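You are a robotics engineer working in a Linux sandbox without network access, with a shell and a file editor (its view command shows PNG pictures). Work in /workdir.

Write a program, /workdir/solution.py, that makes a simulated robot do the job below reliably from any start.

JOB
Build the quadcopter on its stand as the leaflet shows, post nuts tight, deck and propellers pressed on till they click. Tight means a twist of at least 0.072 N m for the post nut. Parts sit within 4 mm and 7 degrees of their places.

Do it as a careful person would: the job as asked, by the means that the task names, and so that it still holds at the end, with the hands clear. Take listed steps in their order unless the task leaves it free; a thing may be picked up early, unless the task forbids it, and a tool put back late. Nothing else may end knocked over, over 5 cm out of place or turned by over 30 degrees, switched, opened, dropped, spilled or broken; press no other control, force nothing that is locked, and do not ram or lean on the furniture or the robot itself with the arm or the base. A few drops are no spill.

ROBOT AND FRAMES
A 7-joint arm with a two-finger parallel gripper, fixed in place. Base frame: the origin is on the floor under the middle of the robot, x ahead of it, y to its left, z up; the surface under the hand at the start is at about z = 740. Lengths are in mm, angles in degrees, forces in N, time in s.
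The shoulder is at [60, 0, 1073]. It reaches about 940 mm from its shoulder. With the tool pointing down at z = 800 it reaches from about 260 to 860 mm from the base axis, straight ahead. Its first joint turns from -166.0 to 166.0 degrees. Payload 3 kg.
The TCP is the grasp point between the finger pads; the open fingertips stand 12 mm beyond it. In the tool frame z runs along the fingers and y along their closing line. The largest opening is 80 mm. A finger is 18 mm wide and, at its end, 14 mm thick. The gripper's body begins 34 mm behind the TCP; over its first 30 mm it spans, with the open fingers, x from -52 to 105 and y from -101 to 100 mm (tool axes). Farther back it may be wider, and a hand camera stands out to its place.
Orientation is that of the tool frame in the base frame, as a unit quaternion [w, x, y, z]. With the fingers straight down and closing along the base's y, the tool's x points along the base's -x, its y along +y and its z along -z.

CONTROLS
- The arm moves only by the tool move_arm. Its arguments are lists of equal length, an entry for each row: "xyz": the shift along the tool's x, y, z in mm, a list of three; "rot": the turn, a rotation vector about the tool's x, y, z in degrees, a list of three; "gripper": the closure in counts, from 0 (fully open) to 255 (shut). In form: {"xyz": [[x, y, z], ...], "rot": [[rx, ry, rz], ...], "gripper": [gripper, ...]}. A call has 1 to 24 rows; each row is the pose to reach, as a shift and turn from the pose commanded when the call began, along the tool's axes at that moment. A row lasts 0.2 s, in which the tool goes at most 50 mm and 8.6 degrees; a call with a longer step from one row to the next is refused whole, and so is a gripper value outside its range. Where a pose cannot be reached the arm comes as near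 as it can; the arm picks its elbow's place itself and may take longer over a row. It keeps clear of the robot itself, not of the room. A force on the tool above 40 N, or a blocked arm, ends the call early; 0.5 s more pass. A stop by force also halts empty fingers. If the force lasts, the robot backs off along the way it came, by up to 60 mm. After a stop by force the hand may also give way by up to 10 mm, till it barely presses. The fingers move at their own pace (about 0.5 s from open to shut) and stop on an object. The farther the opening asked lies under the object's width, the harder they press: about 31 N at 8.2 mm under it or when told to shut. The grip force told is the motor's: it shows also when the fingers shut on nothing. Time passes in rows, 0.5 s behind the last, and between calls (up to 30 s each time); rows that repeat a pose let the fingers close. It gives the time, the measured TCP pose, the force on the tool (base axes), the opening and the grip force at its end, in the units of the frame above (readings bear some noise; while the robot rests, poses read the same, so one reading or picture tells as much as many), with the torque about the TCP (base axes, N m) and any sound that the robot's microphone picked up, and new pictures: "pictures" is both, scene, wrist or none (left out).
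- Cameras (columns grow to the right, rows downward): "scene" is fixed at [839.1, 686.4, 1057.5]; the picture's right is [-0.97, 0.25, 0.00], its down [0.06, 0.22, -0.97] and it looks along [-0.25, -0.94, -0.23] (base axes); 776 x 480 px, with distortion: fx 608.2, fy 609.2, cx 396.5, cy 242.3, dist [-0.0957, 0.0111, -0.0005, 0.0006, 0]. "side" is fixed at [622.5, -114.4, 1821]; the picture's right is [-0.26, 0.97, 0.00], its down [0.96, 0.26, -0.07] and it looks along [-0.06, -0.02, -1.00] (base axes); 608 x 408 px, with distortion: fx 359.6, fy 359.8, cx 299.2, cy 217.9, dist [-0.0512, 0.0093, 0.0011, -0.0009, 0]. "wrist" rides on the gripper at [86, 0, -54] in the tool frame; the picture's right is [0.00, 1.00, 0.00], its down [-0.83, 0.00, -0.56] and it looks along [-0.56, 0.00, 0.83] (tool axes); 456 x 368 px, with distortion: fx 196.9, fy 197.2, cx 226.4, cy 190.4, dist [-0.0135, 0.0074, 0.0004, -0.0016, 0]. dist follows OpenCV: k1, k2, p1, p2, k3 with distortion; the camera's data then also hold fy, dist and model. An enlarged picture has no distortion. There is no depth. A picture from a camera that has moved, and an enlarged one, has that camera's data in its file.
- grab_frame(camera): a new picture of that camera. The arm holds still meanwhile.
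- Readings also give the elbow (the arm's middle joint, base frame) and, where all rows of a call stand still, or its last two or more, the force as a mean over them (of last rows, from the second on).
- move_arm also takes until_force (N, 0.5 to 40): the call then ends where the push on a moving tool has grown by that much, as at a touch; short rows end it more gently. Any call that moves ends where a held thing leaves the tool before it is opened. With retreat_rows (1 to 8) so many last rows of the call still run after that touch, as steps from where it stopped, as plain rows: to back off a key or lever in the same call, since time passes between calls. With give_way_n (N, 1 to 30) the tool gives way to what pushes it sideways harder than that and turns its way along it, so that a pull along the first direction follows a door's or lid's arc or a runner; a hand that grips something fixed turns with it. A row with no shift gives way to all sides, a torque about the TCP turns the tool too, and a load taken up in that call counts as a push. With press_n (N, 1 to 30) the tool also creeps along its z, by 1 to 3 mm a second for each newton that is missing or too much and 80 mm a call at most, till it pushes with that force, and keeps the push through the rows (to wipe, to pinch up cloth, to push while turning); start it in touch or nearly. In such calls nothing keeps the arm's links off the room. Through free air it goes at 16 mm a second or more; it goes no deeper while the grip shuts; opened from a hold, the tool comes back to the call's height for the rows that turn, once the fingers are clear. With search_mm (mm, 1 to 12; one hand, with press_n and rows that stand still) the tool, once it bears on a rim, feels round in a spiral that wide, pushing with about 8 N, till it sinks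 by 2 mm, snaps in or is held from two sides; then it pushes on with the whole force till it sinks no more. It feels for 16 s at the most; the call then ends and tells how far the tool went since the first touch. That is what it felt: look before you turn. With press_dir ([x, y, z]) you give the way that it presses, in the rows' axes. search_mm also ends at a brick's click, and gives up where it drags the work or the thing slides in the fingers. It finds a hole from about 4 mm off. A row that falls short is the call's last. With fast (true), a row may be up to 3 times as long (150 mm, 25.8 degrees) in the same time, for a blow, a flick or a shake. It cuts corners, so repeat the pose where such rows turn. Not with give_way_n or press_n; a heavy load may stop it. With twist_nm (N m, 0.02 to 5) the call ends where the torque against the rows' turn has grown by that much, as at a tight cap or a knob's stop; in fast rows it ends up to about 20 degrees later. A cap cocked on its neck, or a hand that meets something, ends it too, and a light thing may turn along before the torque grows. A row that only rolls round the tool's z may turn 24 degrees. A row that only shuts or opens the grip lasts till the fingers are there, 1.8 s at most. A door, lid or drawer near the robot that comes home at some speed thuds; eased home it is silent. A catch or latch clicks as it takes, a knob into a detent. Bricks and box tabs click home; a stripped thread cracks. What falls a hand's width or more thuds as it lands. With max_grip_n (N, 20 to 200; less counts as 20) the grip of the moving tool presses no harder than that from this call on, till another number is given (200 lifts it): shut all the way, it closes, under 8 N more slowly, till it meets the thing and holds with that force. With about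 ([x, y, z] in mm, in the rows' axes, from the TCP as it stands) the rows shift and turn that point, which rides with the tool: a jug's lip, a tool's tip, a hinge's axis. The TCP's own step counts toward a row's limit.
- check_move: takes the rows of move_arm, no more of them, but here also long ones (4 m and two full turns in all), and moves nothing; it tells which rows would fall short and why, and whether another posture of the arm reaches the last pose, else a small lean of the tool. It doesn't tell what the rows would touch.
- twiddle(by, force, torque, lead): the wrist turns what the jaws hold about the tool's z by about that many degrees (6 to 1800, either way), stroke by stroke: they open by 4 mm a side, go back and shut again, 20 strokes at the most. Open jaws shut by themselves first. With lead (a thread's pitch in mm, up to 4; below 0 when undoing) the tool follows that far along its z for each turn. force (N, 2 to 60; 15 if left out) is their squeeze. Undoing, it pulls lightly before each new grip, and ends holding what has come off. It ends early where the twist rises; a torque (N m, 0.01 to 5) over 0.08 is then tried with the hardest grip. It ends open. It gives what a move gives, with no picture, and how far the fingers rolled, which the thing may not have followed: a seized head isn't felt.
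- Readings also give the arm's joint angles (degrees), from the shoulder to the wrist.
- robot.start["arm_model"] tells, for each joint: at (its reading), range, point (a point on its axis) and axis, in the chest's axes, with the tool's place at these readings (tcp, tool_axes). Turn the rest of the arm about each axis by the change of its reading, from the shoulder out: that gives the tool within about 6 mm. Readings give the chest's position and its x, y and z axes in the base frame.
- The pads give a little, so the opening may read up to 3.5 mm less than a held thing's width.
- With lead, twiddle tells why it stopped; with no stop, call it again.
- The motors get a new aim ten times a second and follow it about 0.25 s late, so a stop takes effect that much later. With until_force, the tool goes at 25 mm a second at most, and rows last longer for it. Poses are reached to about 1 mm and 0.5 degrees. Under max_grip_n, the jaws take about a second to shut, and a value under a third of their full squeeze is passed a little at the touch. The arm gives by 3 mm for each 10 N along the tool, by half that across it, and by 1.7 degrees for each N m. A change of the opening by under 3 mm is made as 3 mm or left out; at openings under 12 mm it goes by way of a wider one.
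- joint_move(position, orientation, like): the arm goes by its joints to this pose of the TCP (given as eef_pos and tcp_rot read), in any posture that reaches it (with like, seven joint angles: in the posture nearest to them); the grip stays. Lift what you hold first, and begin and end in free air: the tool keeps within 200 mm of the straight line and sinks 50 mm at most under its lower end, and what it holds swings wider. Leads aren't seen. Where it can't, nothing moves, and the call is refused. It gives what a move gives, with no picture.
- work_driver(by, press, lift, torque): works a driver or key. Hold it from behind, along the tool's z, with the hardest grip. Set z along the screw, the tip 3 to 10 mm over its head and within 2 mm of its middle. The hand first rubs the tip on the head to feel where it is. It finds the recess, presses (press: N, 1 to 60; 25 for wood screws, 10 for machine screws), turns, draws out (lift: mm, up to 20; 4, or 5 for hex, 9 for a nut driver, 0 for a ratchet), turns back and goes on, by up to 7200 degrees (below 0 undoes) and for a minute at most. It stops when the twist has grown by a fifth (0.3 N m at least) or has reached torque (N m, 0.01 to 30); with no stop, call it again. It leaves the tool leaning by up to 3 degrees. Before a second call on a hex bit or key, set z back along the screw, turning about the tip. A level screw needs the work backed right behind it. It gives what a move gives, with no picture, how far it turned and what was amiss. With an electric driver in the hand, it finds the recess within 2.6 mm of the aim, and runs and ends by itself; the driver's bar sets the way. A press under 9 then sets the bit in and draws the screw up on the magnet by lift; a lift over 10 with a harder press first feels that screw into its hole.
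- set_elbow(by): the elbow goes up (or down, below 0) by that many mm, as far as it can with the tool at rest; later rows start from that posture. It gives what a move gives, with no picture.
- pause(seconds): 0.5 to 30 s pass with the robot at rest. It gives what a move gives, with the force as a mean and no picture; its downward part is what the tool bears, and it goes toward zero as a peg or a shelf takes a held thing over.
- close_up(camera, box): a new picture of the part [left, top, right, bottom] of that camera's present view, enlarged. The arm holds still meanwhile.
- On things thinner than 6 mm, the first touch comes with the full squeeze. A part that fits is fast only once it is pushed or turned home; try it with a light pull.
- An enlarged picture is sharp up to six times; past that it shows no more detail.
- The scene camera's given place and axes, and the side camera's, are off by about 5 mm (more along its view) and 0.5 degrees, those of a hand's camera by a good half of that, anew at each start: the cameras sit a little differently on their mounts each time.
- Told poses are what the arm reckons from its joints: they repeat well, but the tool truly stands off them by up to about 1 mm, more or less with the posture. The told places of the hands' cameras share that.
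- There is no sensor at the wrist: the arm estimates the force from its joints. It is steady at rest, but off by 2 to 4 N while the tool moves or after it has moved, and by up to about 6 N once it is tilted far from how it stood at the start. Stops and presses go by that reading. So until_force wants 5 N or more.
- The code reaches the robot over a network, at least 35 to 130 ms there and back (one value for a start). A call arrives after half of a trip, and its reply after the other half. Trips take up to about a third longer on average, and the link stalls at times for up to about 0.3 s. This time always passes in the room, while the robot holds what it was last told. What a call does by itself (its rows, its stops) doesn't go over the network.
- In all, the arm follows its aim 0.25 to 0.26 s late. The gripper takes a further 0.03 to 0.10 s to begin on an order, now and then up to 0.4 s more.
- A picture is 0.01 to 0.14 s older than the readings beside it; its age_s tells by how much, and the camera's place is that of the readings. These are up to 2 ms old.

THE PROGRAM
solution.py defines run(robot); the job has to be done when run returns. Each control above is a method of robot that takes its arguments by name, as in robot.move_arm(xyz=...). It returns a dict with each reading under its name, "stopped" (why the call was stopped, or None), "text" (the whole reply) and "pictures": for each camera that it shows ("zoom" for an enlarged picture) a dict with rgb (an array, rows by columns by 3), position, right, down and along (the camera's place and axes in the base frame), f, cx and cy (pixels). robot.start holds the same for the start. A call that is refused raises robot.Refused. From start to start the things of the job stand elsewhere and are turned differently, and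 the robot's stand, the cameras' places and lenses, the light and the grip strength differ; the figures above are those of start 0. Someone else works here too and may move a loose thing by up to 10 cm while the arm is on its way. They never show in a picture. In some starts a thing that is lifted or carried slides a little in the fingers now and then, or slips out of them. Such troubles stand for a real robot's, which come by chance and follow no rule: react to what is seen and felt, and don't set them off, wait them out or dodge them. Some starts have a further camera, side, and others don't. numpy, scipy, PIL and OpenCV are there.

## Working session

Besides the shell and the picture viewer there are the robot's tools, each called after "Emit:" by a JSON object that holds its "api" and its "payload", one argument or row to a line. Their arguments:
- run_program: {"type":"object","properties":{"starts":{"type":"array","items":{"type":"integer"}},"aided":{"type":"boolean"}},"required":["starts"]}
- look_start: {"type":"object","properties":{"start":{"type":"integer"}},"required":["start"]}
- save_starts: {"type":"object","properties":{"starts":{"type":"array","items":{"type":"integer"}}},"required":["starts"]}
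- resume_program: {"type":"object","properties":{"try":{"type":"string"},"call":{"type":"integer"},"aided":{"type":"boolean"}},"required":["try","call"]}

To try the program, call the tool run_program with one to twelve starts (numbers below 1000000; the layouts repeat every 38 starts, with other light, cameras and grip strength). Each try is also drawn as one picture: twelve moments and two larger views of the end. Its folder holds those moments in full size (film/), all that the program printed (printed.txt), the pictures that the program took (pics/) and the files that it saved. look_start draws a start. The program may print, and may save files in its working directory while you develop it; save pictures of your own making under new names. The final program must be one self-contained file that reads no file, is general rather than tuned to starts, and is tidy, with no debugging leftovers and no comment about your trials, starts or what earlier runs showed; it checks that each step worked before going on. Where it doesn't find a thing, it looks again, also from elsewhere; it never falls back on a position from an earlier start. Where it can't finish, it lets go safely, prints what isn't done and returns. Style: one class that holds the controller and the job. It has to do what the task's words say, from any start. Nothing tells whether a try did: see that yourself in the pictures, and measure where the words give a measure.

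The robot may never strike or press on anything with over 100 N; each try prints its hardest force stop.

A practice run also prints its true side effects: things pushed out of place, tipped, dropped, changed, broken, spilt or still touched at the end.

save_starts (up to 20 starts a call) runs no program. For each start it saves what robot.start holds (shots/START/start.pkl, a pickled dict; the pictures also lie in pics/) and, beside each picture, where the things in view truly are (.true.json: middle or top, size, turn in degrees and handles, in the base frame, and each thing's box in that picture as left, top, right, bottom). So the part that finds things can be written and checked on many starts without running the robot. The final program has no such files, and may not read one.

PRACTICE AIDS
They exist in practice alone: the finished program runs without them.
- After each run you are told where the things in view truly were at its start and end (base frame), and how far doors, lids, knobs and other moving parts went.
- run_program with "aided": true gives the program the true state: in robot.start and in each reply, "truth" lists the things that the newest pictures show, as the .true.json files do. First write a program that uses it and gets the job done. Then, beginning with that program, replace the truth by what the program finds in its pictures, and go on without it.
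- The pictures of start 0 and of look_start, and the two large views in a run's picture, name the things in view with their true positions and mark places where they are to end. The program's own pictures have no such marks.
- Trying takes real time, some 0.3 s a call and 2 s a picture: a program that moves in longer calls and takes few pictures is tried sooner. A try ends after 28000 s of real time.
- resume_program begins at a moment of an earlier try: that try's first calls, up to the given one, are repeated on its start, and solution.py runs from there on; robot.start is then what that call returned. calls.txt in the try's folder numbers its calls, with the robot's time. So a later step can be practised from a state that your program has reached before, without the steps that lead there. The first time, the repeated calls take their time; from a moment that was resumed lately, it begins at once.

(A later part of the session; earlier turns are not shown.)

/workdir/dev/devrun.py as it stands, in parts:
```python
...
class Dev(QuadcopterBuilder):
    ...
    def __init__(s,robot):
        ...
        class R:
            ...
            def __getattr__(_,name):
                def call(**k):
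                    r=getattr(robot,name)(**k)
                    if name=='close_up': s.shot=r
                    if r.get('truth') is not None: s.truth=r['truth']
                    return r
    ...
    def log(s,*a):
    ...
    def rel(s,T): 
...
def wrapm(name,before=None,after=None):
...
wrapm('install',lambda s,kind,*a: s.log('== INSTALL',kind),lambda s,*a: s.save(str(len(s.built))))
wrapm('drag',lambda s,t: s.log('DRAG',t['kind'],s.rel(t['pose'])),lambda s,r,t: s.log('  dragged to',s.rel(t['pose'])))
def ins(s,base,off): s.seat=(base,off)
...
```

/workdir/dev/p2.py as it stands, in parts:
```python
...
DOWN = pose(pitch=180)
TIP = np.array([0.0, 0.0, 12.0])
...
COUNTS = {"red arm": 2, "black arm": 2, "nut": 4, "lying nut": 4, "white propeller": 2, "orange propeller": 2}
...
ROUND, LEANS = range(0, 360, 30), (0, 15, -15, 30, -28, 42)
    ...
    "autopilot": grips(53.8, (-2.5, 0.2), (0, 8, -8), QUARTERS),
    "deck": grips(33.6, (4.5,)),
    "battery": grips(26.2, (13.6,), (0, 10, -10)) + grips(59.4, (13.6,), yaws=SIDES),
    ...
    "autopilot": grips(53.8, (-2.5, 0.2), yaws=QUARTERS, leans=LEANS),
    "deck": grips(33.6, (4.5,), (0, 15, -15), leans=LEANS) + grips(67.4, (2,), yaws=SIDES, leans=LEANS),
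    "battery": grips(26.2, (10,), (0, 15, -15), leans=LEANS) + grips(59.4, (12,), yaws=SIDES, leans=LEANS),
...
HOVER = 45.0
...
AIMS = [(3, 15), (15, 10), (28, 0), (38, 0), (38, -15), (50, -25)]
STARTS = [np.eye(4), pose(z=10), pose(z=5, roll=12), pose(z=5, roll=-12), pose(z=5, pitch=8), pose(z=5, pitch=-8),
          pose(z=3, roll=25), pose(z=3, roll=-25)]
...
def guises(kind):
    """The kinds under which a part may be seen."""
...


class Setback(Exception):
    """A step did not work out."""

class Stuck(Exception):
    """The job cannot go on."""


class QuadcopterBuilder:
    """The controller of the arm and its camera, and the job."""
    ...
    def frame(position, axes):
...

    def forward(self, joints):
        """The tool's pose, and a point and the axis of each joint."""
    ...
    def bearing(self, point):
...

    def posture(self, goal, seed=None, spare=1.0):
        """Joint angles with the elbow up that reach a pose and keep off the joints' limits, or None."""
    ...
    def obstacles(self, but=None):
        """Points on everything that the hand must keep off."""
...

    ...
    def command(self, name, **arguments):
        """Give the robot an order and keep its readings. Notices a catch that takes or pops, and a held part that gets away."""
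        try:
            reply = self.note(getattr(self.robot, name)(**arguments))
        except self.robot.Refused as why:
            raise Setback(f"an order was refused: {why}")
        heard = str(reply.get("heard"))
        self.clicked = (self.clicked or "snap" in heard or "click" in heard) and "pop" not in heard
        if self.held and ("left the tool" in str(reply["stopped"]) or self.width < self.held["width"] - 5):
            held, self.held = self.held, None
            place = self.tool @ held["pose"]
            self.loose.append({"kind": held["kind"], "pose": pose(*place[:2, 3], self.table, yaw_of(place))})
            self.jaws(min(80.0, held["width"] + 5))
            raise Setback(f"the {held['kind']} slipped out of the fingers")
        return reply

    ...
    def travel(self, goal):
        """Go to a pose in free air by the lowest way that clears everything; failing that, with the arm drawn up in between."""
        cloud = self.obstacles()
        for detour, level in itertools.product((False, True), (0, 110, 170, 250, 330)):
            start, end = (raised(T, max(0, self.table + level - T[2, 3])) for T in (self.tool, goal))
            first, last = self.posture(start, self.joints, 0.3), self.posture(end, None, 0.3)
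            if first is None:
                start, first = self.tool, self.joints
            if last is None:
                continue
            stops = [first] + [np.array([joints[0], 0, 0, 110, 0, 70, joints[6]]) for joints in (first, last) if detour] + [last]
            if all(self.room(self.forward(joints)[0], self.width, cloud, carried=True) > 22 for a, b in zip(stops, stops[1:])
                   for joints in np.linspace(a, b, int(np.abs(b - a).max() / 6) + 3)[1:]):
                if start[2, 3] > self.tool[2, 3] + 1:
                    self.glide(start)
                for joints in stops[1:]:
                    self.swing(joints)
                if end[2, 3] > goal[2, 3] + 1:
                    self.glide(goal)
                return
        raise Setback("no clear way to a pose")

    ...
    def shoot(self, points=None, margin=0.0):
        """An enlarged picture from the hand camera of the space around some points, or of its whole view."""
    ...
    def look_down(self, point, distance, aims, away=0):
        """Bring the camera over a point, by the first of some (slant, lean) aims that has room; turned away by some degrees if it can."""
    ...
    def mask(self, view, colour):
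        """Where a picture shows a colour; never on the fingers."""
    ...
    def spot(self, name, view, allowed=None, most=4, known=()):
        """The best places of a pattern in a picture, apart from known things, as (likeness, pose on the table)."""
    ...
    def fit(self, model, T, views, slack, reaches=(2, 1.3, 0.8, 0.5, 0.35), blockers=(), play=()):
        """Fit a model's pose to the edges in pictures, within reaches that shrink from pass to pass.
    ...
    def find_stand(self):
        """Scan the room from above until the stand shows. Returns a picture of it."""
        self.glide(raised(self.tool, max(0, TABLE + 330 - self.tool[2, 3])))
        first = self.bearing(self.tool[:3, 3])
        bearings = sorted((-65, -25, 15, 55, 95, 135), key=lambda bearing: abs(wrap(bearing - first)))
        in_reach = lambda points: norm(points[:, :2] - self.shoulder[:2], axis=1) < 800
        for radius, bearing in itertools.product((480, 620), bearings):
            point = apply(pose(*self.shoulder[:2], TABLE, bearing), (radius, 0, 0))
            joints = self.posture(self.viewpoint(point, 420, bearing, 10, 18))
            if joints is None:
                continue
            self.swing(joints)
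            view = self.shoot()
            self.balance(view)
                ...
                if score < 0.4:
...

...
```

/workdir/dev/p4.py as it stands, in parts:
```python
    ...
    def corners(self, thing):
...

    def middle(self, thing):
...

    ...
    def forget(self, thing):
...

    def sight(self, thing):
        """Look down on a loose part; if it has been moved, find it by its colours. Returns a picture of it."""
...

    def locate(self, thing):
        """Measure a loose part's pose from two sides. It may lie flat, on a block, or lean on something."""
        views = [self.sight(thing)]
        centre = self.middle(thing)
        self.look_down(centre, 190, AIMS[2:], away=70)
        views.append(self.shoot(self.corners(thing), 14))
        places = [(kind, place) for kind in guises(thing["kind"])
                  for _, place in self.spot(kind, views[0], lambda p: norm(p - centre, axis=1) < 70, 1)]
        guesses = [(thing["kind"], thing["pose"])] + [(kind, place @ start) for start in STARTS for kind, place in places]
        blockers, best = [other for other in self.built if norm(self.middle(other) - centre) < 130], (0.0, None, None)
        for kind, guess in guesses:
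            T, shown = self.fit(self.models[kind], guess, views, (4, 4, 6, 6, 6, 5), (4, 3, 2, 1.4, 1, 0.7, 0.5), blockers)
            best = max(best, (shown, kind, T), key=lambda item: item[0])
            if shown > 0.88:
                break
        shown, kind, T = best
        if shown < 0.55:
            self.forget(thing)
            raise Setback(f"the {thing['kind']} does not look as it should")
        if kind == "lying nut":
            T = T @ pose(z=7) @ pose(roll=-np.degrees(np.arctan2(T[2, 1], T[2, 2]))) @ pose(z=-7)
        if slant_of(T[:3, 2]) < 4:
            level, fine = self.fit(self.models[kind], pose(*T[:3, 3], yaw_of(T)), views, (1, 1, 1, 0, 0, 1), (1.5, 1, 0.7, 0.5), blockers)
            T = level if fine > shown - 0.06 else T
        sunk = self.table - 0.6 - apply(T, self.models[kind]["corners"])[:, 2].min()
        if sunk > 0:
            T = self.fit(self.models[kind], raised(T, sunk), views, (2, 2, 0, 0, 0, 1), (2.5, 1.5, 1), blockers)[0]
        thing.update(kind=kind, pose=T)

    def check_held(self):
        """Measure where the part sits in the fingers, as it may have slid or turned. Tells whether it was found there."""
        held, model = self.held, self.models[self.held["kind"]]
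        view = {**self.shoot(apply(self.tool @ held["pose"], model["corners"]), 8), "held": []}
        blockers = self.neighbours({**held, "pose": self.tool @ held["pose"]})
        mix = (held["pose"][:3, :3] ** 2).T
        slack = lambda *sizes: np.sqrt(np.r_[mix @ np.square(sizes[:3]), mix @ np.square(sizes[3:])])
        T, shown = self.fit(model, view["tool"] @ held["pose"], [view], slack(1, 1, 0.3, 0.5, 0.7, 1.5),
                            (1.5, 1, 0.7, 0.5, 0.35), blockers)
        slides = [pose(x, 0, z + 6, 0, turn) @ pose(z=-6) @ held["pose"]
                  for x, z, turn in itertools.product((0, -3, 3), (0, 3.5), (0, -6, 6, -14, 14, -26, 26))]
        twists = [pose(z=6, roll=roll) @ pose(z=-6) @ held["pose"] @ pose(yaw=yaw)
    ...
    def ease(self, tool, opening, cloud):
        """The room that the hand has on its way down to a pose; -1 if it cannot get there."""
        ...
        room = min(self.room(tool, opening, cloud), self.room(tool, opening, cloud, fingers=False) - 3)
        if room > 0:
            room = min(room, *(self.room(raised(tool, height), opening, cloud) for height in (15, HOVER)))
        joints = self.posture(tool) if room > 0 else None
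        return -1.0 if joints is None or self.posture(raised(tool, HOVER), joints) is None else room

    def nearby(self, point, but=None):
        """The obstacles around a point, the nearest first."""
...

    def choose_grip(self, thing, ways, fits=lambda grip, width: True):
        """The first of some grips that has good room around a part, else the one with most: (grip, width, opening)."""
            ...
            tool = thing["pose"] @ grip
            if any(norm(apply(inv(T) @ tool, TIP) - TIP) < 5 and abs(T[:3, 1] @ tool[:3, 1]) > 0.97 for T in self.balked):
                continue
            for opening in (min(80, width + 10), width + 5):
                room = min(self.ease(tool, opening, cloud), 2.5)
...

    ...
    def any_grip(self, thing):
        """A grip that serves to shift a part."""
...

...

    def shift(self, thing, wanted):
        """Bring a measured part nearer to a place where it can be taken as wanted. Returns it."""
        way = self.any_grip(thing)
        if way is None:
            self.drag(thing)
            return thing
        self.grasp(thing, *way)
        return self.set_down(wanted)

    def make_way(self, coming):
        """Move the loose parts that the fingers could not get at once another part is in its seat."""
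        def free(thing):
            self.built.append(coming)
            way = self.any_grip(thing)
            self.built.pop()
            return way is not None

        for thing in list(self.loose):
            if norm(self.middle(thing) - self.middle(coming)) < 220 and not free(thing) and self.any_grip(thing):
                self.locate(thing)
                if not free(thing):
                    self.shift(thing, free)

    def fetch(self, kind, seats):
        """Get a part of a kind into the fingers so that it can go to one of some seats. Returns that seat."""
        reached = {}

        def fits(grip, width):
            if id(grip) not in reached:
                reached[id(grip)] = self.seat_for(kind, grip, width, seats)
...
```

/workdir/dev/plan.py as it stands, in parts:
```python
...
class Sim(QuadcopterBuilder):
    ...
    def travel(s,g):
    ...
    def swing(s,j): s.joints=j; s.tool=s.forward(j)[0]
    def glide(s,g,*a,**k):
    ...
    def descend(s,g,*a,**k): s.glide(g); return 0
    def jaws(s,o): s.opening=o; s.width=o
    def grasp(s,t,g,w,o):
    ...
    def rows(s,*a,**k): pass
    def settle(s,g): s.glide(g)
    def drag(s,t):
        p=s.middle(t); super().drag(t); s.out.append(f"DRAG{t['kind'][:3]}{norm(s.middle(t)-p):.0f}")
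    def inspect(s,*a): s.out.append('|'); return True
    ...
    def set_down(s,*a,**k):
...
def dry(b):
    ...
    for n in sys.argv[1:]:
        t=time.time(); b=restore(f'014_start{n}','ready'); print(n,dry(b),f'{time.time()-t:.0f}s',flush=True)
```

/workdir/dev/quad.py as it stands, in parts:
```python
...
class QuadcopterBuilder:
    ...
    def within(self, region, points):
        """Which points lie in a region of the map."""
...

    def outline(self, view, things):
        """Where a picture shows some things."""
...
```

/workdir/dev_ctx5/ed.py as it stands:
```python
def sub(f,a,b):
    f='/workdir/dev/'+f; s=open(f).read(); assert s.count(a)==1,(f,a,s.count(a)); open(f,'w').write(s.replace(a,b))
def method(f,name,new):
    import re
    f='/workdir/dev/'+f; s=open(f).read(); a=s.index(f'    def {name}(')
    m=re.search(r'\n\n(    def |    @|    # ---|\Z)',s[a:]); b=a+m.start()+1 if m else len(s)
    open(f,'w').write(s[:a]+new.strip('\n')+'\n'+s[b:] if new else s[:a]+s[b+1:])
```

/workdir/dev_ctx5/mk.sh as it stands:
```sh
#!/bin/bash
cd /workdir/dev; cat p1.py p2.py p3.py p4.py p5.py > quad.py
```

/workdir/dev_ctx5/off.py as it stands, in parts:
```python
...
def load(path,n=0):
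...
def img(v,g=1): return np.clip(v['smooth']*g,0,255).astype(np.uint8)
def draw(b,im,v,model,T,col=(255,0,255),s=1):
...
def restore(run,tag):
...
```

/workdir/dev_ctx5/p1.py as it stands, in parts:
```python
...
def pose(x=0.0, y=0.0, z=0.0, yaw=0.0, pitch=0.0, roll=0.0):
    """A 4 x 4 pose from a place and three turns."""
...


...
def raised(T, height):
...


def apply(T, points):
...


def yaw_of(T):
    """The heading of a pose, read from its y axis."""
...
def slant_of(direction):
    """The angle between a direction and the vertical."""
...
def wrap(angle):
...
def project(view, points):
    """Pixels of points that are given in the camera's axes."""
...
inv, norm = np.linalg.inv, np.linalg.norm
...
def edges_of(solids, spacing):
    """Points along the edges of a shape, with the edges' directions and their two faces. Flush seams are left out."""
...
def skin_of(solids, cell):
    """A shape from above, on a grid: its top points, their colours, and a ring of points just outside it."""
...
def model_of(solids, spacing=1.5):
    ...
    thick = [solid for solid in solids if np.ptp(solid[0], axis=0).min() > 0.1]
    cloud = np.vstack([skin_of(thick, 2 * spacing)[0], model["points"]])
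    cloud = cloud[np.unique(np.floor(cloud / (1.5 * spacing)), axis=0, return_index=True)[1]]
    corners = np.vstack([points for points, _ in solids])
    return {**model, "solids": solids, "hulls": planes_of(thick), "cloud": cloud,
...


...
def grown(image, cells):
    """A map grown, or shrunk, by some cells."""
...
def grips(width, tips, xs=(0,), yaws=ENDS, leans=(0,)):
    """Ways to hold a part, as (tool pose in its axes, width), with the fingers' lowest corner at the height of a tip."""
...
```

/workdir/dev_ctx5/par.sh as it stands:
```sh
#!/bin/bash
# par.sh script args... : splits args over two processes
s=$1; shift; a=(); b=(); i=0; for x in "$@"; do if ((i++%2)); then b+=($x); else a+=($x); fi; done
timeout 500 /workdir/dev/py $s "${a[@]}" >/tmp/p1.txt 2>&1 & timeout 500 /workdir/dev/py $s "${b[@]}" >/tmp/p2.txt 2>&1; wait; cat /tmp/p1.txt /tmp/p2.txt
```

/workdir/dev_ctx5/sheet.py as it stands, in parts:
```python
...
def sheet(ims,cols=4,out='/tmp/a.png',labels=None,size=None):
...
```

```bash
cd /workdir; cat > /tmp/e2.py <<'EOF'
from ed import *
sub('p1.py','''    cloud = np.vstack([skin_of(thick, 2 * spacing)[0], model["points"]])
    cloud = cloud[np.unique(np.floor(cloud / (1.5 * spacing)), axis=0, return_index=True)[1]]
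''','''    cloud = np.vstack([skin_of(thick, 2 * spacing)[0], edges_of(thick, 1.5)["points"]])
    cloud = cloud[np.unique(np.floor(cloud / 2.25), axis=0, return_index=True)[1]]
''')
sub('p2.py','"deck": grips(33.6, (4.5,)),','"deck": grips(33.6, (5.2,)),')
sub('p2.py','"deck": grips(33.6, (4.5,), (0, 15, -15), leans=LEANS)','"deck": grips(33.6, (5.2,), (0, 15, -15), leans=LEANS)')
sub('p2.py','''class Stuck(Exception):''','''class Refusal(Setback):
    """The robot would not carry out an order."""


class Stuck(Exception):''')
sub('p2.py','raise Setback(f"an order was refused: {why}")','raise Refusal(f"an order was refused: {why}")')
sub('p2.py','''                if start[2, 3] > self.tool[2, 3] + 1:
                    self.glide(start)
                for joints in stops[1:]:
                    self.swing(joints)
                if end[2, 3] > goal[2, 3] + 1:
                    self.glide(goal)
                return
''','''                with contextlib.suppress(Refusal):
                    if start[2, 3] > self.tool[2, 3] + 1:
                        self.glide(start)
                    for joints in stops[1:]:
                        self.swing(joints)
                    if end[2, 3] > goal[2, 3] + 1:
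                        self.glide(goal)
                    return
''')
sub('p2.py','''        first = self.bearing(self.tool[:3, 3])
        bearings = sorted((-65, -25, 15, 55, 95, 135), key=lambda bearing: abs(wrap(bearing - first)))
''','''        first = np.clip(self.bearing(self.tool[:3, 3]), -25, 70)
        bearings = sorted((-105, -65, -25, 15, 55, 95, 135), key=lambda bearing: abs(bearing - first))
''')
sub('p2.py','''            self.swing(joints)
            view = self.shoot()
''','''            with contextlib.suppress(Refusal):
                self.swing(joints)
            view = self.shoot()
''')
sub('p4.py','''        if room > 0:
            room = min(room, *(self.room(raised(tool, height), opening, cloud) for height in (15, HOVER)))
''','''        for height in np.linspace(0, HOVER, 3 + int(slant_of(tool[:3, 2]) / 4))[1:]:
            if room > 0:
                room = min(room, self.room(raised(tool, height), opening, cloud))
''')
method('p4.py','locate','''
    def locate(self, thing):
        """Look at a loose part from two sides, and measure it and the blocks around it."""
        views = [self.sight(thing)]
        self.look_down(self.middle(thing), 190, AIMS[2:], away=70)
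        views.append(self.shoot(self.corners(thing), 14))
        if not self.measure(thing, views):
            self.forget(thing)
            raise Setback(f"the {thing['kind']} does not look as it should")
        self.map_blocks(thing, views)

    def measure(self, thing, views):
        """Fit a loose part to pictures. It may lie flat, on a block, or lean on something. Tells whether they show it."""
        centre = self.middle(thing)
        places = [(kind, place) for kind in guises(thing["kind"])
                  for _, place in self.spot(kind, views[0], lambda p: norm(p - centre, axis=1) < 70, 1)]
        guesses = [(thing["kind"], thing["pose"])] + [(kind, place @ start) for start in STARTS for kind, place in places]
        guesses += [(kind, place @ pose(z=1, yaw=yaw, pitch=pitch)) for kind, place in places if kind == "lying nut"
                    for yaw in range(0, 360, 20) for pitch in (0, -14)]
        blockers, best = [other for other in self.built if norm(self.middle(other) - centre) < 130], (0.0, None, None)
        for count, (kind, guess) in enumerate(guesses):
            T, shown = self.fit(self.models[kind], guess, views, (4, 4, 6, 6, 6, 5), (4, 3, 2, 1.4, 1, 0.7, 0.5), blockers)
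            best = max(best, (shown, kind, T), key=lambda item: item[0])
            if best[0] > (0.88 if count < 2 * len(STARTS) else 0.78):
                break
        shown, kind, T = best
        if shown < 0.55:
            return False
        if kind == "lying nut":
            T = T @ pose(z=7) @ pose(roll=-np.degrees(np.arctan2(T[2, 1], T[2, 2]))) @ pose(z=-7)
        if slant_of(T[:3, 2]) < 4:
            level, fine = self.fit(self.models[kind], pose(*T[:3, 3], yaw_of(T)), views, (1, 1, 1, 0, 0, 1), (1.5, 1, 0.7, 0.5), blockers)
            T = level if fine > shown - 0.06 else T
        sunk = self.table - 0.6 - apply(T, self.models[kind]["corners"])[:, 2].min()
        if sunk > 0:
            T = self.fit(self.models[kind], raised(T, sunk), views, (2, 2, 0, 0, 0, 1), (2.5, 1.5, 1), blockers)[0]
        thing.update(kind=kind, pose=T)
        return True

    def map_blocks(self, thing, views):
        """Add to the scenery the wooden blocks that close pictures show on the mat around a part."""
        cells = np.mgrid[-90:90:2, -90:90:2, 0:1].T[0] + (*self.middle(thing)[:2], self.table + 10)
        alike = [other for other in self.loose + self.built if {"brass", "orange"} & set(self.patterns[other["kind"]]["groups"])]
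        wood = self.within(grown(self.regions["mat"], -3), cells)
        for view in views:
            image = (self.mask(view, "table") > 0.5) & ~grown(self.outline(view, alike + [{"kind": "stand", "pose": self.stand}]), 4)
            pixels = project(view, apply(inv(view["told"] @ self.mount), cells)).astype(np.float32)
            wood &= cv2.remap(image.astype(np.uint8), pixels, None, cv2.INTER_NEAREST) > 0
        wood = binary_opening(wood, np.ones((3, 3)))
        self.scenery = np.vstack([self.scenery, cells[wood & ~grown(wood, -2)] - (0, 0, 1)])
''')
sub('p4.py','''            if any(norm(apply(inv(T) @ tool, TIP) - TIP) < 5 and abs(T[:3, 1] @ tool[:3, 1]) > 0.97 for T in self.balked):
                continue
''','''            if self.has_balked(tool):
                continue
''')
sub('p4.py','''    def choose_grip(self''','''    def has_balked(self, tool):
        """Whether the fingertips have been at about such a pose before, to no avail."""
        return any(norm(apply(T, TIP) - apply(tool, TIP)) < 5 and abs(T[:3, 1] @ tool[:3, 1]) > 0.97 for T in self.balked)

    def choose_grip(self''')
method('p4.py','drag','''
    def any_drag(self, thing):
        """A way to slide a part out of a place that is too tight to grip it, as (tool pose, shift); or None."""
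        centre, own = self.middle(thing), self.cloud(thing)
        cloud = self.nearby(centre, thing)
        beside = cKDTree(cloud[cloud[:, 2] > self.table + 2])
        low = own[own[:, 2] < self.table + 9]
        gap = lambda way: beside.query((low if len(low) else own) + way)[0].min()
        ways = [apply(pose(yaw=heading), (length, 0, 0)) for length in (22, 40, 60, 90)[:1 if thing["kind"] == "lying nut" else 4]
                for heading in range(0, 360, 15)]
        ways = [way for way in ways if min(gap(way * k) for k in np.linspace(0.15, 1, 12)) > min(gap(0), 4) - 0.5
                and self.within(grown(self.regions["table"], -8), centre + way)]
        ways.sort(key=lambda way: norm(way) / 3 - min(gap(way), 30))
        ways = list(itertools.islice((way for way in ways if self.any_grip({**thing, "pose": pose(*way) @ thing["pose"]})), 6)) or ways
        for room, lean, way, turn in itertools.product((3, 0.7), (0, 15, 30), ways[:12], (90, 270, 0, 180, 45, 135, 225, 315)):
            tool = pose(*centre, np.degrees(np.arctan2(way[1], way[0])) + turn, lean) @ DOWN @ pose(z=-12)
            while self.room(tool, 0, own) < 1.5:
                tool = raised(tool, 0.5)
            if not self.has_balked(tool) and all(self.ease(pose(*way * k) @ raised(tool, -2), 0, cloud) > room for k in np.linspace(0, 1, 5)):
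                return tool, way
        return None

    def drag(self, thing, tool, way):
        """Slide a part along under the shut fingertips."""
        self.balked.append(tool)
        self.travel(raised(tool, HOVER))
        self.jaws(0)
        if self.descend(raised(tool, -2.5), 6.0, 2.0) > 6:
            raise Setback(f"the fingers met something over the {thing['kind']}")
        step = np.r_[way @ tool[:3, :3], 0, 0, 0]
        self.rows([step * k for k in np.r_[np.zeros(5), np.linspace(0.1, 1, 14), 1, 1]], press_n=7, press_dir=(-tool[2, :3]).tolist())
        self.glide(raised(self.tool, 8), 2.0)
        self.glide(raised(self.tool, HOVER), 15.0)
        self.jaws(80)
        thing["pose"] = pose(*way) @ thing["pose"]
''')
method('p4.py','shift','''
    def shift(self, thing, wanted):
        """Bring a measured part nearer to a place where it can be taken as wanted. Returns it."""
        if way := self.any_grip(thing):
            self.grasp(thing, *way)
            return self.set_down(wanted)
        if way := self.any_drag(thing):
            self.drag(thing, *way)
            return thing
        raise Setback(f"the fingers have no room at the {thing['kind']}")
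''')
method('p4.py','make_way','''
    def make_way(self, coming):
        """Move the loose parts that the fingers could not get at once another part is in its seat."""
        def free(thing, alone=False):
            loose, built = self.loose, self.built
            self.loose, self.built = [] if alone else loose, built + [coming]
            way = self.any_grip(thing)
            self.loose, self.built = loose, built
            return way is not None

        def hemmed_in(thing):
            return not free(thing) and (self.any_grip(thing) or not free(thing, alone=True) and self.any_drag(thing))

        for thing in list(self.loose):
            if (thing["kind"] in COUNTS or thing["kind"] != coming["kind"]) and norm(self.middle(thing) - self.middle(coming)) < 220:
                if hemmed_in(thing):
                    self.locate(thing)
                    if hemmed_in(thing):
                        self.shift(thing, free)
''')
sub('plan.py','''    def drag(s,t):
        p=s.middle(t); super().drag(t);''','''    def drag(s,t,*a):
        p=s.middle(t); super().drag(t,*a);''')
sub('devrun.py',"wrapm('drag',lambda s,t: s.log('DRAG',t['kind'],s.rel(t['pose'])),lambda s,r,t: s.log('  dragged to',s.rel(t['pose'])))",
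"wrapm('drag',lambda s,t,tool,way: s.log('DRAG',t['kind'],s.rel(t['pose']),'tool',s.rel(tool)),lambda s,r,t,*a: s.log('  dragged to',s.rel(t['pose'])))")
sub('devrun.py',"                    r=getattr(robot,name)(**k)\n","""                    try: r=getattr(robot,name)(**k)
                    except robot.Refused as e:
                        s.log('REFUSED',name,e,'from',s.joints,s.tool[:3,3],'to',{a:np.round(b,2).tolist() for a,b in k.items()} if name=='joint_move' else ''); raise
""")
EOF
dev/py /tmp/e2.py && dev/mk.sh && cat >> dev/off.py <<'EOF'
def pic(b,run,n,width=80):
    j=json.load(open(f'/workdir/runs/{run}/pics/{n:03d}_zoom.json')); rgb=cv2.imread(f'/workdir/runs/{run}/pics/{n:03d}_zoom.png')[:,:,::-1]
    told=b.frame(j['position'],[j[k] for k in ('right','down','along')]); sm=cv2.GaussianBlur(rgb.astype(np.float32),(0,0),0.7)
    return {'smooth':sm,'tone':np.log(sm+25),'told':told,'f':j['f'],'masks':{},'centre':np.array([j['cx'],j['cy']]),'tool':told@inv(b.eye),'width':width,'held':[]}
def pics_before(b,run,n,k=2):
    ns=sorted(int(f.split('/')[-1].split('_')[0]) for f in glob.glob(f'/workdir/runs/{run}/pics/*_zoom.png'))
    return [pic(b,run,m) for m in [m for m in ns if m<=n][-k:]]
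def dots(b,im,v,P,col):
    for p in project(v,apply(inv(v['told']@b.mount),P)):
        if abs(p).max()<5000: cv2.circle(im,(int(p[0]),int(p[1])),1,col,-1)
    return im
EOF
dev/py - <<'EOF'
from off import *
import time
ims=[]
for run,tag,n,kind,at in (('018_start22','ready',59,'plate',None),('018_start23','2',140,'red arm',(-129,-326)),('018_start21','9',632,'lying nut',(94,112)),('018_start21','9',652,'lying nut',(94,112))):
    b=restore(run,tag); vs=pics_before(b,run,n)
    c=[t for t in b.loose if t['kind'].endswith(kind[-3:])]
    t=c[0] if at is None else min(c,key=lambda t:norm((inv(b.stand)@t['pose'])[:2,3]-at))
    print(t['kind'],np.round((inv(b.stand)@t['pose'])[:3,3]),yaw_of(inv(b.stand)@t['pose']))
    t0=time.time(); ok=b.measure(t,vs); k=len(b.scenery); b.map_blocks(t,vs); T=inv(b.stand)@t['pose']
    print(run,ok,t['kind'],T[:3,3],yaw_of(T),slant_of(T[:3,2]),len(b.scenery)-k,time.time()-t0)
    for v in vs:
        im=draw(b,img(v),v,b.models[t['kind']],t['pose'],(0,255,0)); S=b.scenery[:k]
        dots(b,im,v,S[S[:,2]<b.table+12],(0,0,255)); dots(b,im,v,b.scenery[k:],(255,0,0)); ims.append(im)
sheet(ims,4,size=380)
EOF
```

```text
plate [-167. -286.    0.] -87.5269878127767
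018_start22 False plate [-1.66743101e+02 -2.85752432e+02  5.80253706e-02] -87.5269878127767 1.6553794028451594 0 0.029801368713378906
red arm [-129. -327.   -0.] -22.06859070705427
018_start23 False red arm [-1.28838019e+02 -3.26691793e+02 -5.68200778e-03] -22.06859070705427 1.1305355164218986 0 0.023713350296020508
lying nut [ 94. 111.  -0.] -63.80609018386047
018_start21 False lying nut [ 93.61258281 111.30079776  -0.33322491] -63.80609018386047 8.589752774338518 0 0.021606922149658203
lying nut [ 94. 111.  -0.] -63.80609018386047
018_start21 False lying nut [ 93.61258281 111.30079776  -0.33322491] -63.80609018386047 8.589752774338518 0 0.02236628532409668
```

View /tmp/a.png

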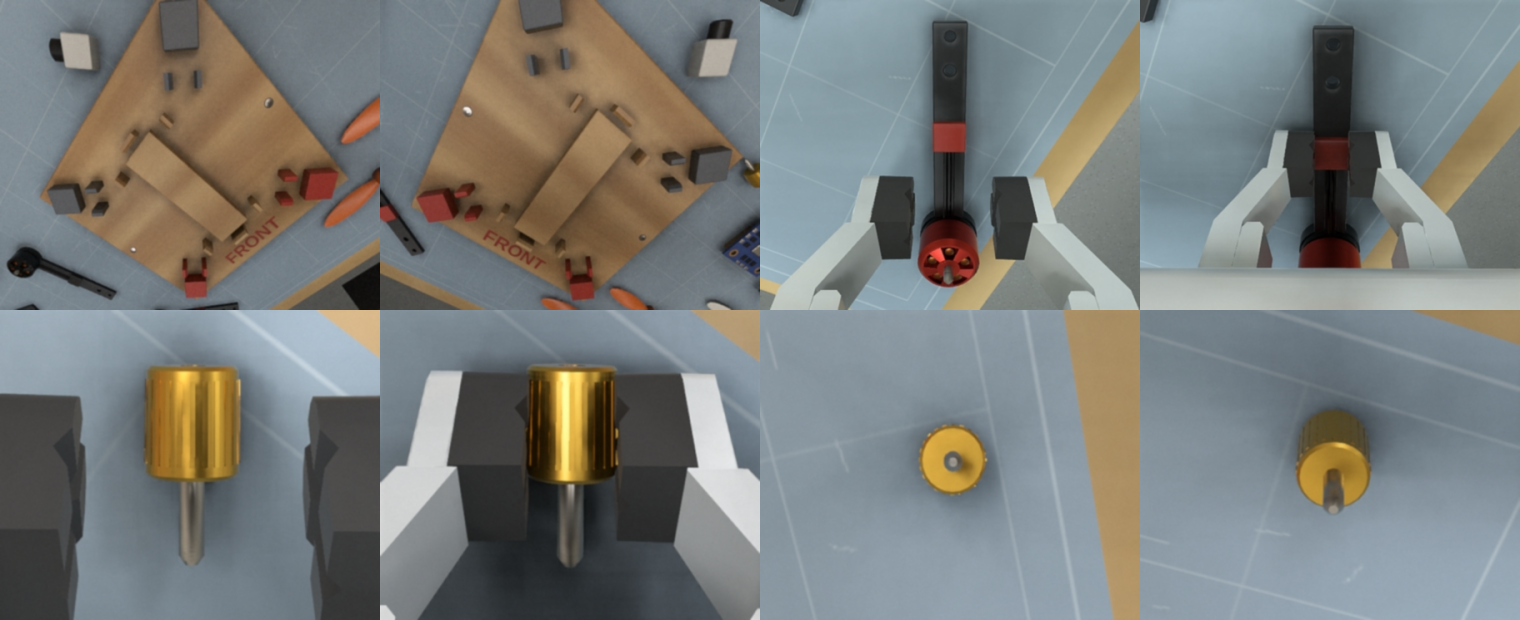

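```bash
cd /workdir; cat >> dev/off.py <<'EOF'
def pics_before(b,run,n,k=2):
    ns=sorted(int(f.split('/')[-1].split('_')[0]) for f in glob.glob(f'/workdir/runs/{run}/pics/*_zoom.png'))
    calls=[int(l.split()[0]) for l in open(f'/workdir/runs/{run}/calls.txt') if 'close_up' in l]
    return [pic(b,run,m) for m in [m for m,c in zip(ns,calls) if c<=n][-k:]]
EOF
cat > /tmp/t1.py <<'EOF'
from off import *
import time
ims=[]
for run,tag,n,kind,at in (('018_start22','ready',59,'plate',None),('018_start23','2',140,'red arm',(-129,-326)),('018_start21','9',632,'lying nut',(94,112)),('018_start21','9',652,'lying nut',(94,112))):
    b=restore(run,tag); vs=pics_before(b,run,n)
    c=[t for t in b.loose if t['kind'].endswith(kind[-3:])]
    t=c[0] if at is None else min(c,key=lambda t:norm((inv(b.stand)@t['pose'])[:2,3]-at))
    t0=time.time(); ok=b.measure(t,vs); k=len(b.scenery); b.map_blocks(t,vs); T=inv(b.stand)@t['pose']
    print(run,ok,t['kind'],T[:3,3].round(1),yaw_of(T).round(1),slant_of(T[:3,2]).round(1),len(b.scenery)-k,round(time.time()-t0,1))
    for v in vs:
        im=draw(b,img(v),v,b.models[t['kind']],t['pose'],(0,255,0)); S=b.scenery[:k]
        dots(b,im,v,S[S[:,2]<b.table+12],(0,0,255)); dots(b,im,v,b.scenery[k:],(255,0,0)); ims.append(im)
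sheet(ims,4,size=380)
EOF
dev/py /tmp/t1.py
```

```text
018_start22 True plate [-1.671e+02 -2.858e+02 -2.000e-01] -87.5 0.1 219 0.5
018_start23 True red arm [-129.6 -326.5    1. ] -22.2 0.1 147 0.1
018_start21 True lying nut [ 94.  111.9   1.3] -60.8 7.6 0 0.2
018_start21 True lying nut [ 93.8 112.    1.1] -62.1 7.6 0 0.3
```

View /tmp/a.png

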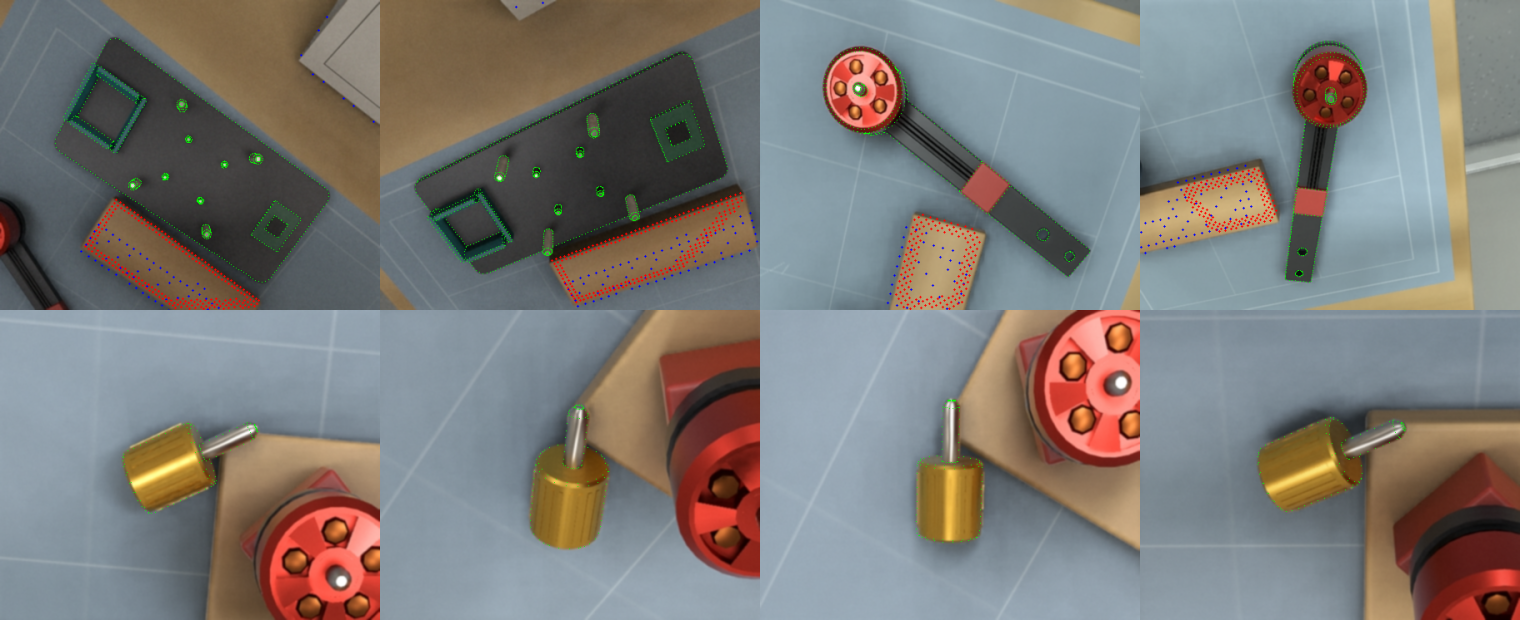

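```bash
cd /workdir; dev/py - <<'EOF'
from ed import *
sub('p4.py','''        guesses += [(kind, place @ pose(z=1, yaw=yaw, pitch=pitch)) for kind, place in places if kind == "lying nut"
                    for yaw in range(0, 360, 20) for pitch in (0, -14)]
''','')
sub('p4.py','for count, (kind, guess) in enumerate(guesses):','for kind, guess in guesses:')
sub('p4.py','if best[0] > (0.88 if count < 2 * len(STARTS) else 0.78):','if shown > 0.88:')
sub('plan.py',"b=restore(f'014_start{n}','ready')","b=restore(n if '_' in n else f'014_start{n}','ready')")
EOF
dev/mk.sh; time dev/par.sh dev/plan.py {0..11} 018_start{52,13,17,18,19,20,21,22,23,24,25} 017_start{12,15} 2>&1 | sed 's/lyi\/45 v nut|/N|/g; s/ P0//g; s/_start//' | tail -30
```

```text
0 pla/42 v pla| red/15| red| bla| bla| pow| N| lyi v N| lyi/15 v N| DRAGlyi22 lyi v N| cam| aut| decn| bat| whi| whi/15| ora| ora/42 v ora| 26s
2 DRAGwhi22 pla| red/15| red| bla v bla| bla v bla| pow| lyi/15 v N| lyi v N| lyi/42 v N| lyi v N| cam| aut| dec| bat| ora/30 v whi/30 P12| whi/30| ora| ora| 18s
4 pla v pla| red| red| bla| bla v bla| pow| N| lyi v N| lyi v N| lyi v N| cam| aut| dec| bat| whi/15 v whi| whi| ora| ora| 15s
6 DRAGwhi40 pla/15 v pla| red| red| bla| bla v bla| pow| N| lyi v N| lyi v N| lyi v N| cam| aut| decn| bat| whi/27 v whi| whi/15| ora/15| ora| 18s
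8 DRAGlyi22 pla| red| red| bla| bla v bla| pow| N| lyi v N| lyi/30 v N| lyi/30 v N| cam/15 v cam| aut| dec| bat| whi/15| whi/15| ora| ora| 34s
10 DRAGlyi22 DRAGlyi22 pla/15 v pla| red| red| bla| bla/30n| pow| lyi/15 v N| lyi v N| lyi/30 v N| lyi v N| cam| aut| dec/42 v dec| bat| ora/30 v whi| whi| ora| ora| 25s
01852 pla/30 v pla| red| red| bla| bla| pow| N| N| lyi v N| lyi v N| cam| aut| decn| bat| ora/30 v whi/15| whi| ora| ora| 14s
01817 DRAGwhi22 pla/30| red| red v red| bla/30| bla v bla| pow| whi/30n v lyi v N| lyi/15 v N| lyi/15 v N| lyi/30 v N| cam| aut| dec| bat| whi/15| whi| ora v ora| ora v ora| 20s
01819 pla/15 v pla| red/15| red| bla| bla v bla| pow| lyi v N| lyi v N| lyi v N| DRAGlyi22 lyi v N| cam| oran v aut| dec| bat| ora v whi| whi| ora| ora/15| 16s
01821 pla| red| red v red| bla| bla v bla| pow| N| lyi v N| lyi/15 v N| lyi/42n v N| cam| aut| dec| bat| whi/42 v whin| whi| ora/15| ora| 17s
01823 pla v pla| red/15| redn| bla| bla/15| pow| N| N| FAIL no clear way to a pose 6s
01825 pla v pla| red/15| red| bla| bla v bla| pow| lyi v N| lyi v N| lyi v N| lyi/30 v N| cam| aut| dec| bat| whi/15| whin| ora/15| ora/30| 10s
01715 pla v pla| red| red| whi v bla| bla| pow| N| lyi v N| lyi v N| lyi v N| cam| aut| dec/15 v dec| bat| whi/15| whi| ora/15| ora/9 v ora| 18s
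1 pla/15 v pla| red| red/30n| bla| bla| pow| N| lyi v N| lyi/15 v N| lyi/15 v N| cam| aut| dec/2 v dec| bat/15 v bat| ora/15 v whi/15| whi/42 v whi| ora| ora| 21s
3 DRAGlyi22 pla/42 v pla| red| red v red| bla v bla| bla/30 v bla| pow| lyi v N| lyi v N| lyi v N| lyi v N| cam v cam| aut| DRAGdec22 dec| bat| ora v whi| whi| ora| ora| 25s
5 pla| red| red v red| bla/15n| bla v bla| pow| lyi/15 v N| lyi v N| lyi/15 v N| lyi v N| cam| aut| dec/13n v dec| bat| ora/30 v whi/15| whi| ora| ora| 15s
7 DRAGlyi22 pla v pla| red| red/15 v red| bla| bla/15 v bla| pow| N| lyi v N| lyi v N| lyi v N| cam| aut| dec| bat| whi/15| whi| ora| ora/42 v ora| 15s
9 DRAGwhi40 pla| red/30| red| whi/30 v bla| bla/15| pow| N| N| lyi v N| lyi v N| cam/15 v cam| aut| dec| bat| whi| whi| ora| ora| 22s
11 DRAGlyi22 pla| red| red| bla| bla v bla| pow| lyi/15 v N| lyi/15 v N| lyi v N| lyi v N| cam| aut| dec| bat| whi/15| whin v whi| ora| ora| 13s
01813 pla| red| red v red| bla| lyi/28n v blan| pow| lyi v N| lyi v N| lyi/15 v N| lyi v N| cam v cam| aut| dec| bat| whi| whi| ora| ora| 12s
01818 pla v pla| red v red/15| red v red| bla| bla v bla| pow| lyi v N| lyi/15 v N| lyi/30 v N| lyi v N| cam| aut| dec| bat| whin| whi/42 v whi| ora| ora| 14s
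01820 DRAGora40 pla| red| red/15| bla| bla| pow| lyi v N| lyi v N| lyi/45 v N| lyi v N| cam| aut| dec| bat| ora/15 v whi/15| DRAGwhi40 whi| ora/15| ora| 36s
01822 pla/15 v pla| red/15| red| bla| bla| pow| lyi v N| lyi v N| lyi v N| lyi v N| cam| aut| dec| bat| ora/15 FAIL no clear way to a pose 8s
01824 pla v pla| red/15| red v red| bla/15 v bla| bla v bla| pow| N| lyi v N| lyi v N| lyi/30 v N| cam| aut| dec/1 v dec| bat| whi/15 v whi| whi| ora/15| DRAGora40 ora| 20s
01712 pla| lyi/30 v red| red v red| bla/15| bla v bla| pow| lyi v N| lyi v N| lyi v N| lyi v N| cam| aut| dec| bat| whi| whi/30| ora| DRAGora22 ora| 13s
real	3m56.979s
user	7m28.162s
sys	0m0.183s
```

```bash
cd /workdir; cat > /tmp/t2.py <<'EOF'
from plan import *
np.set_printoptions(precision=0,suppress=True,linewidth=200)
def trav(s,goal):
    try: QuadcopterBuilder.travel(s,goal)
    except Setback:
        cloud=s.obstacles()
        print('from',s.joints,s.tool[:3,3],'r',norm(s.tool[:2,3]-s.shoulder[:2]).round(),'goal',goal[:3,3],slant_of(goal[:3,2]).round(),'held',s.held and s.held['kind'])
        for level in (0,110,170,250,330):
            start, end = (raised(T, max(0, s.table + level - T[2, 3])) for T in (s.tool, goal))
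            first, last = s.posture(start, s.joints, 0.3), s.posture(end, None, 0.3)
            print(level,first,last)
            if first is None: first=s.joints
            if last is not None: print('   ',np.array([s.room(s.forward(j)[0], s.width, cloud, carried=True) for j in np.linspace(first,last,12)]))
        raise
Sim.real_travel=trav
for n in ('018_start23','018_start22'): print(dry(restore(n,'ready')))
EOF
dev/py /tmp/t2.py
```

```text
from [-29.  12.   0. 146.  -0.  21. -29.] [ 455. -221.  831.] r 452.0 goal [ 327. -141.  800.] 44.0 held None
0 [-29.  12.   0. 146.  -0.  21. -29.] [ -18.    5.    0.  169. -125.   40.   -7.]
    [23. 14.  8.  5. 18. 20. 16. 14. 15. 19. 24. 29.]
110 [-29.   9.   0. 147.  -0.  24. -29.] None
170 [-29.  -0.   0. 146.  -0.  34. -29.] None
250 [-29. -10.   0. 143.  -0.  47. -29.] None
330 [-29. -16.   0. 137.  -0.  60. -29.] None
pla v pla| red/15| redn| bla| bla/15| pow| lyi/45 v nut| lyi/45 v nut| FAIL no clear way to a pose
from [ 29.   4.   0. 166.  77.  14.  37.] [334. 113. 800.] r 296.0 goal [299. 417. 801.] 15.0 held orange propeller
0 [ 29.   4.   0. 166.  77.  14.  37.] [ 66.  21.   0. 142.  58.   9.  93.]
    [26.  8.  2.  1. -3.  4.  4.  6.  9. 20. 30. 30.]
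110 None [ 63.  12.   0. 146.  40.  12. 109.]
    [26. 10.  8.  1. -1. 19. 24. 23. 25. 30. 30. 30.]
170 None None
250 [ 16. -43.   0. 171.  19.  51.  88.] None
330 [ 14. -50.   0. 163.  16.  66.  92.] None
pla/15 v pla| red/15| red| bla| bla| pow| lyi v lyi/45 v nut| lyi v lyi/45 v nut| lyi v lyi/45 v nut| lyi v lyi/45 v nut| cam| aut| dec P0| bat| ora/15 FAIL no clear way to a pose
```

```bash
cd /workdir && ls && wc -l dev/p*.py dev/quad.py
```

```text
dev
dev_ctx4
dev_ctx5
pics
runs
shots
solution.py
start0
   320 dev/p1.py
   589 dev/p2.py
   107 dev/p3.py
   455 dev/p4.py
   156 dev/p5.py
    43 dev/plan.py
  1627 dev/quad.py
  3297 total
```

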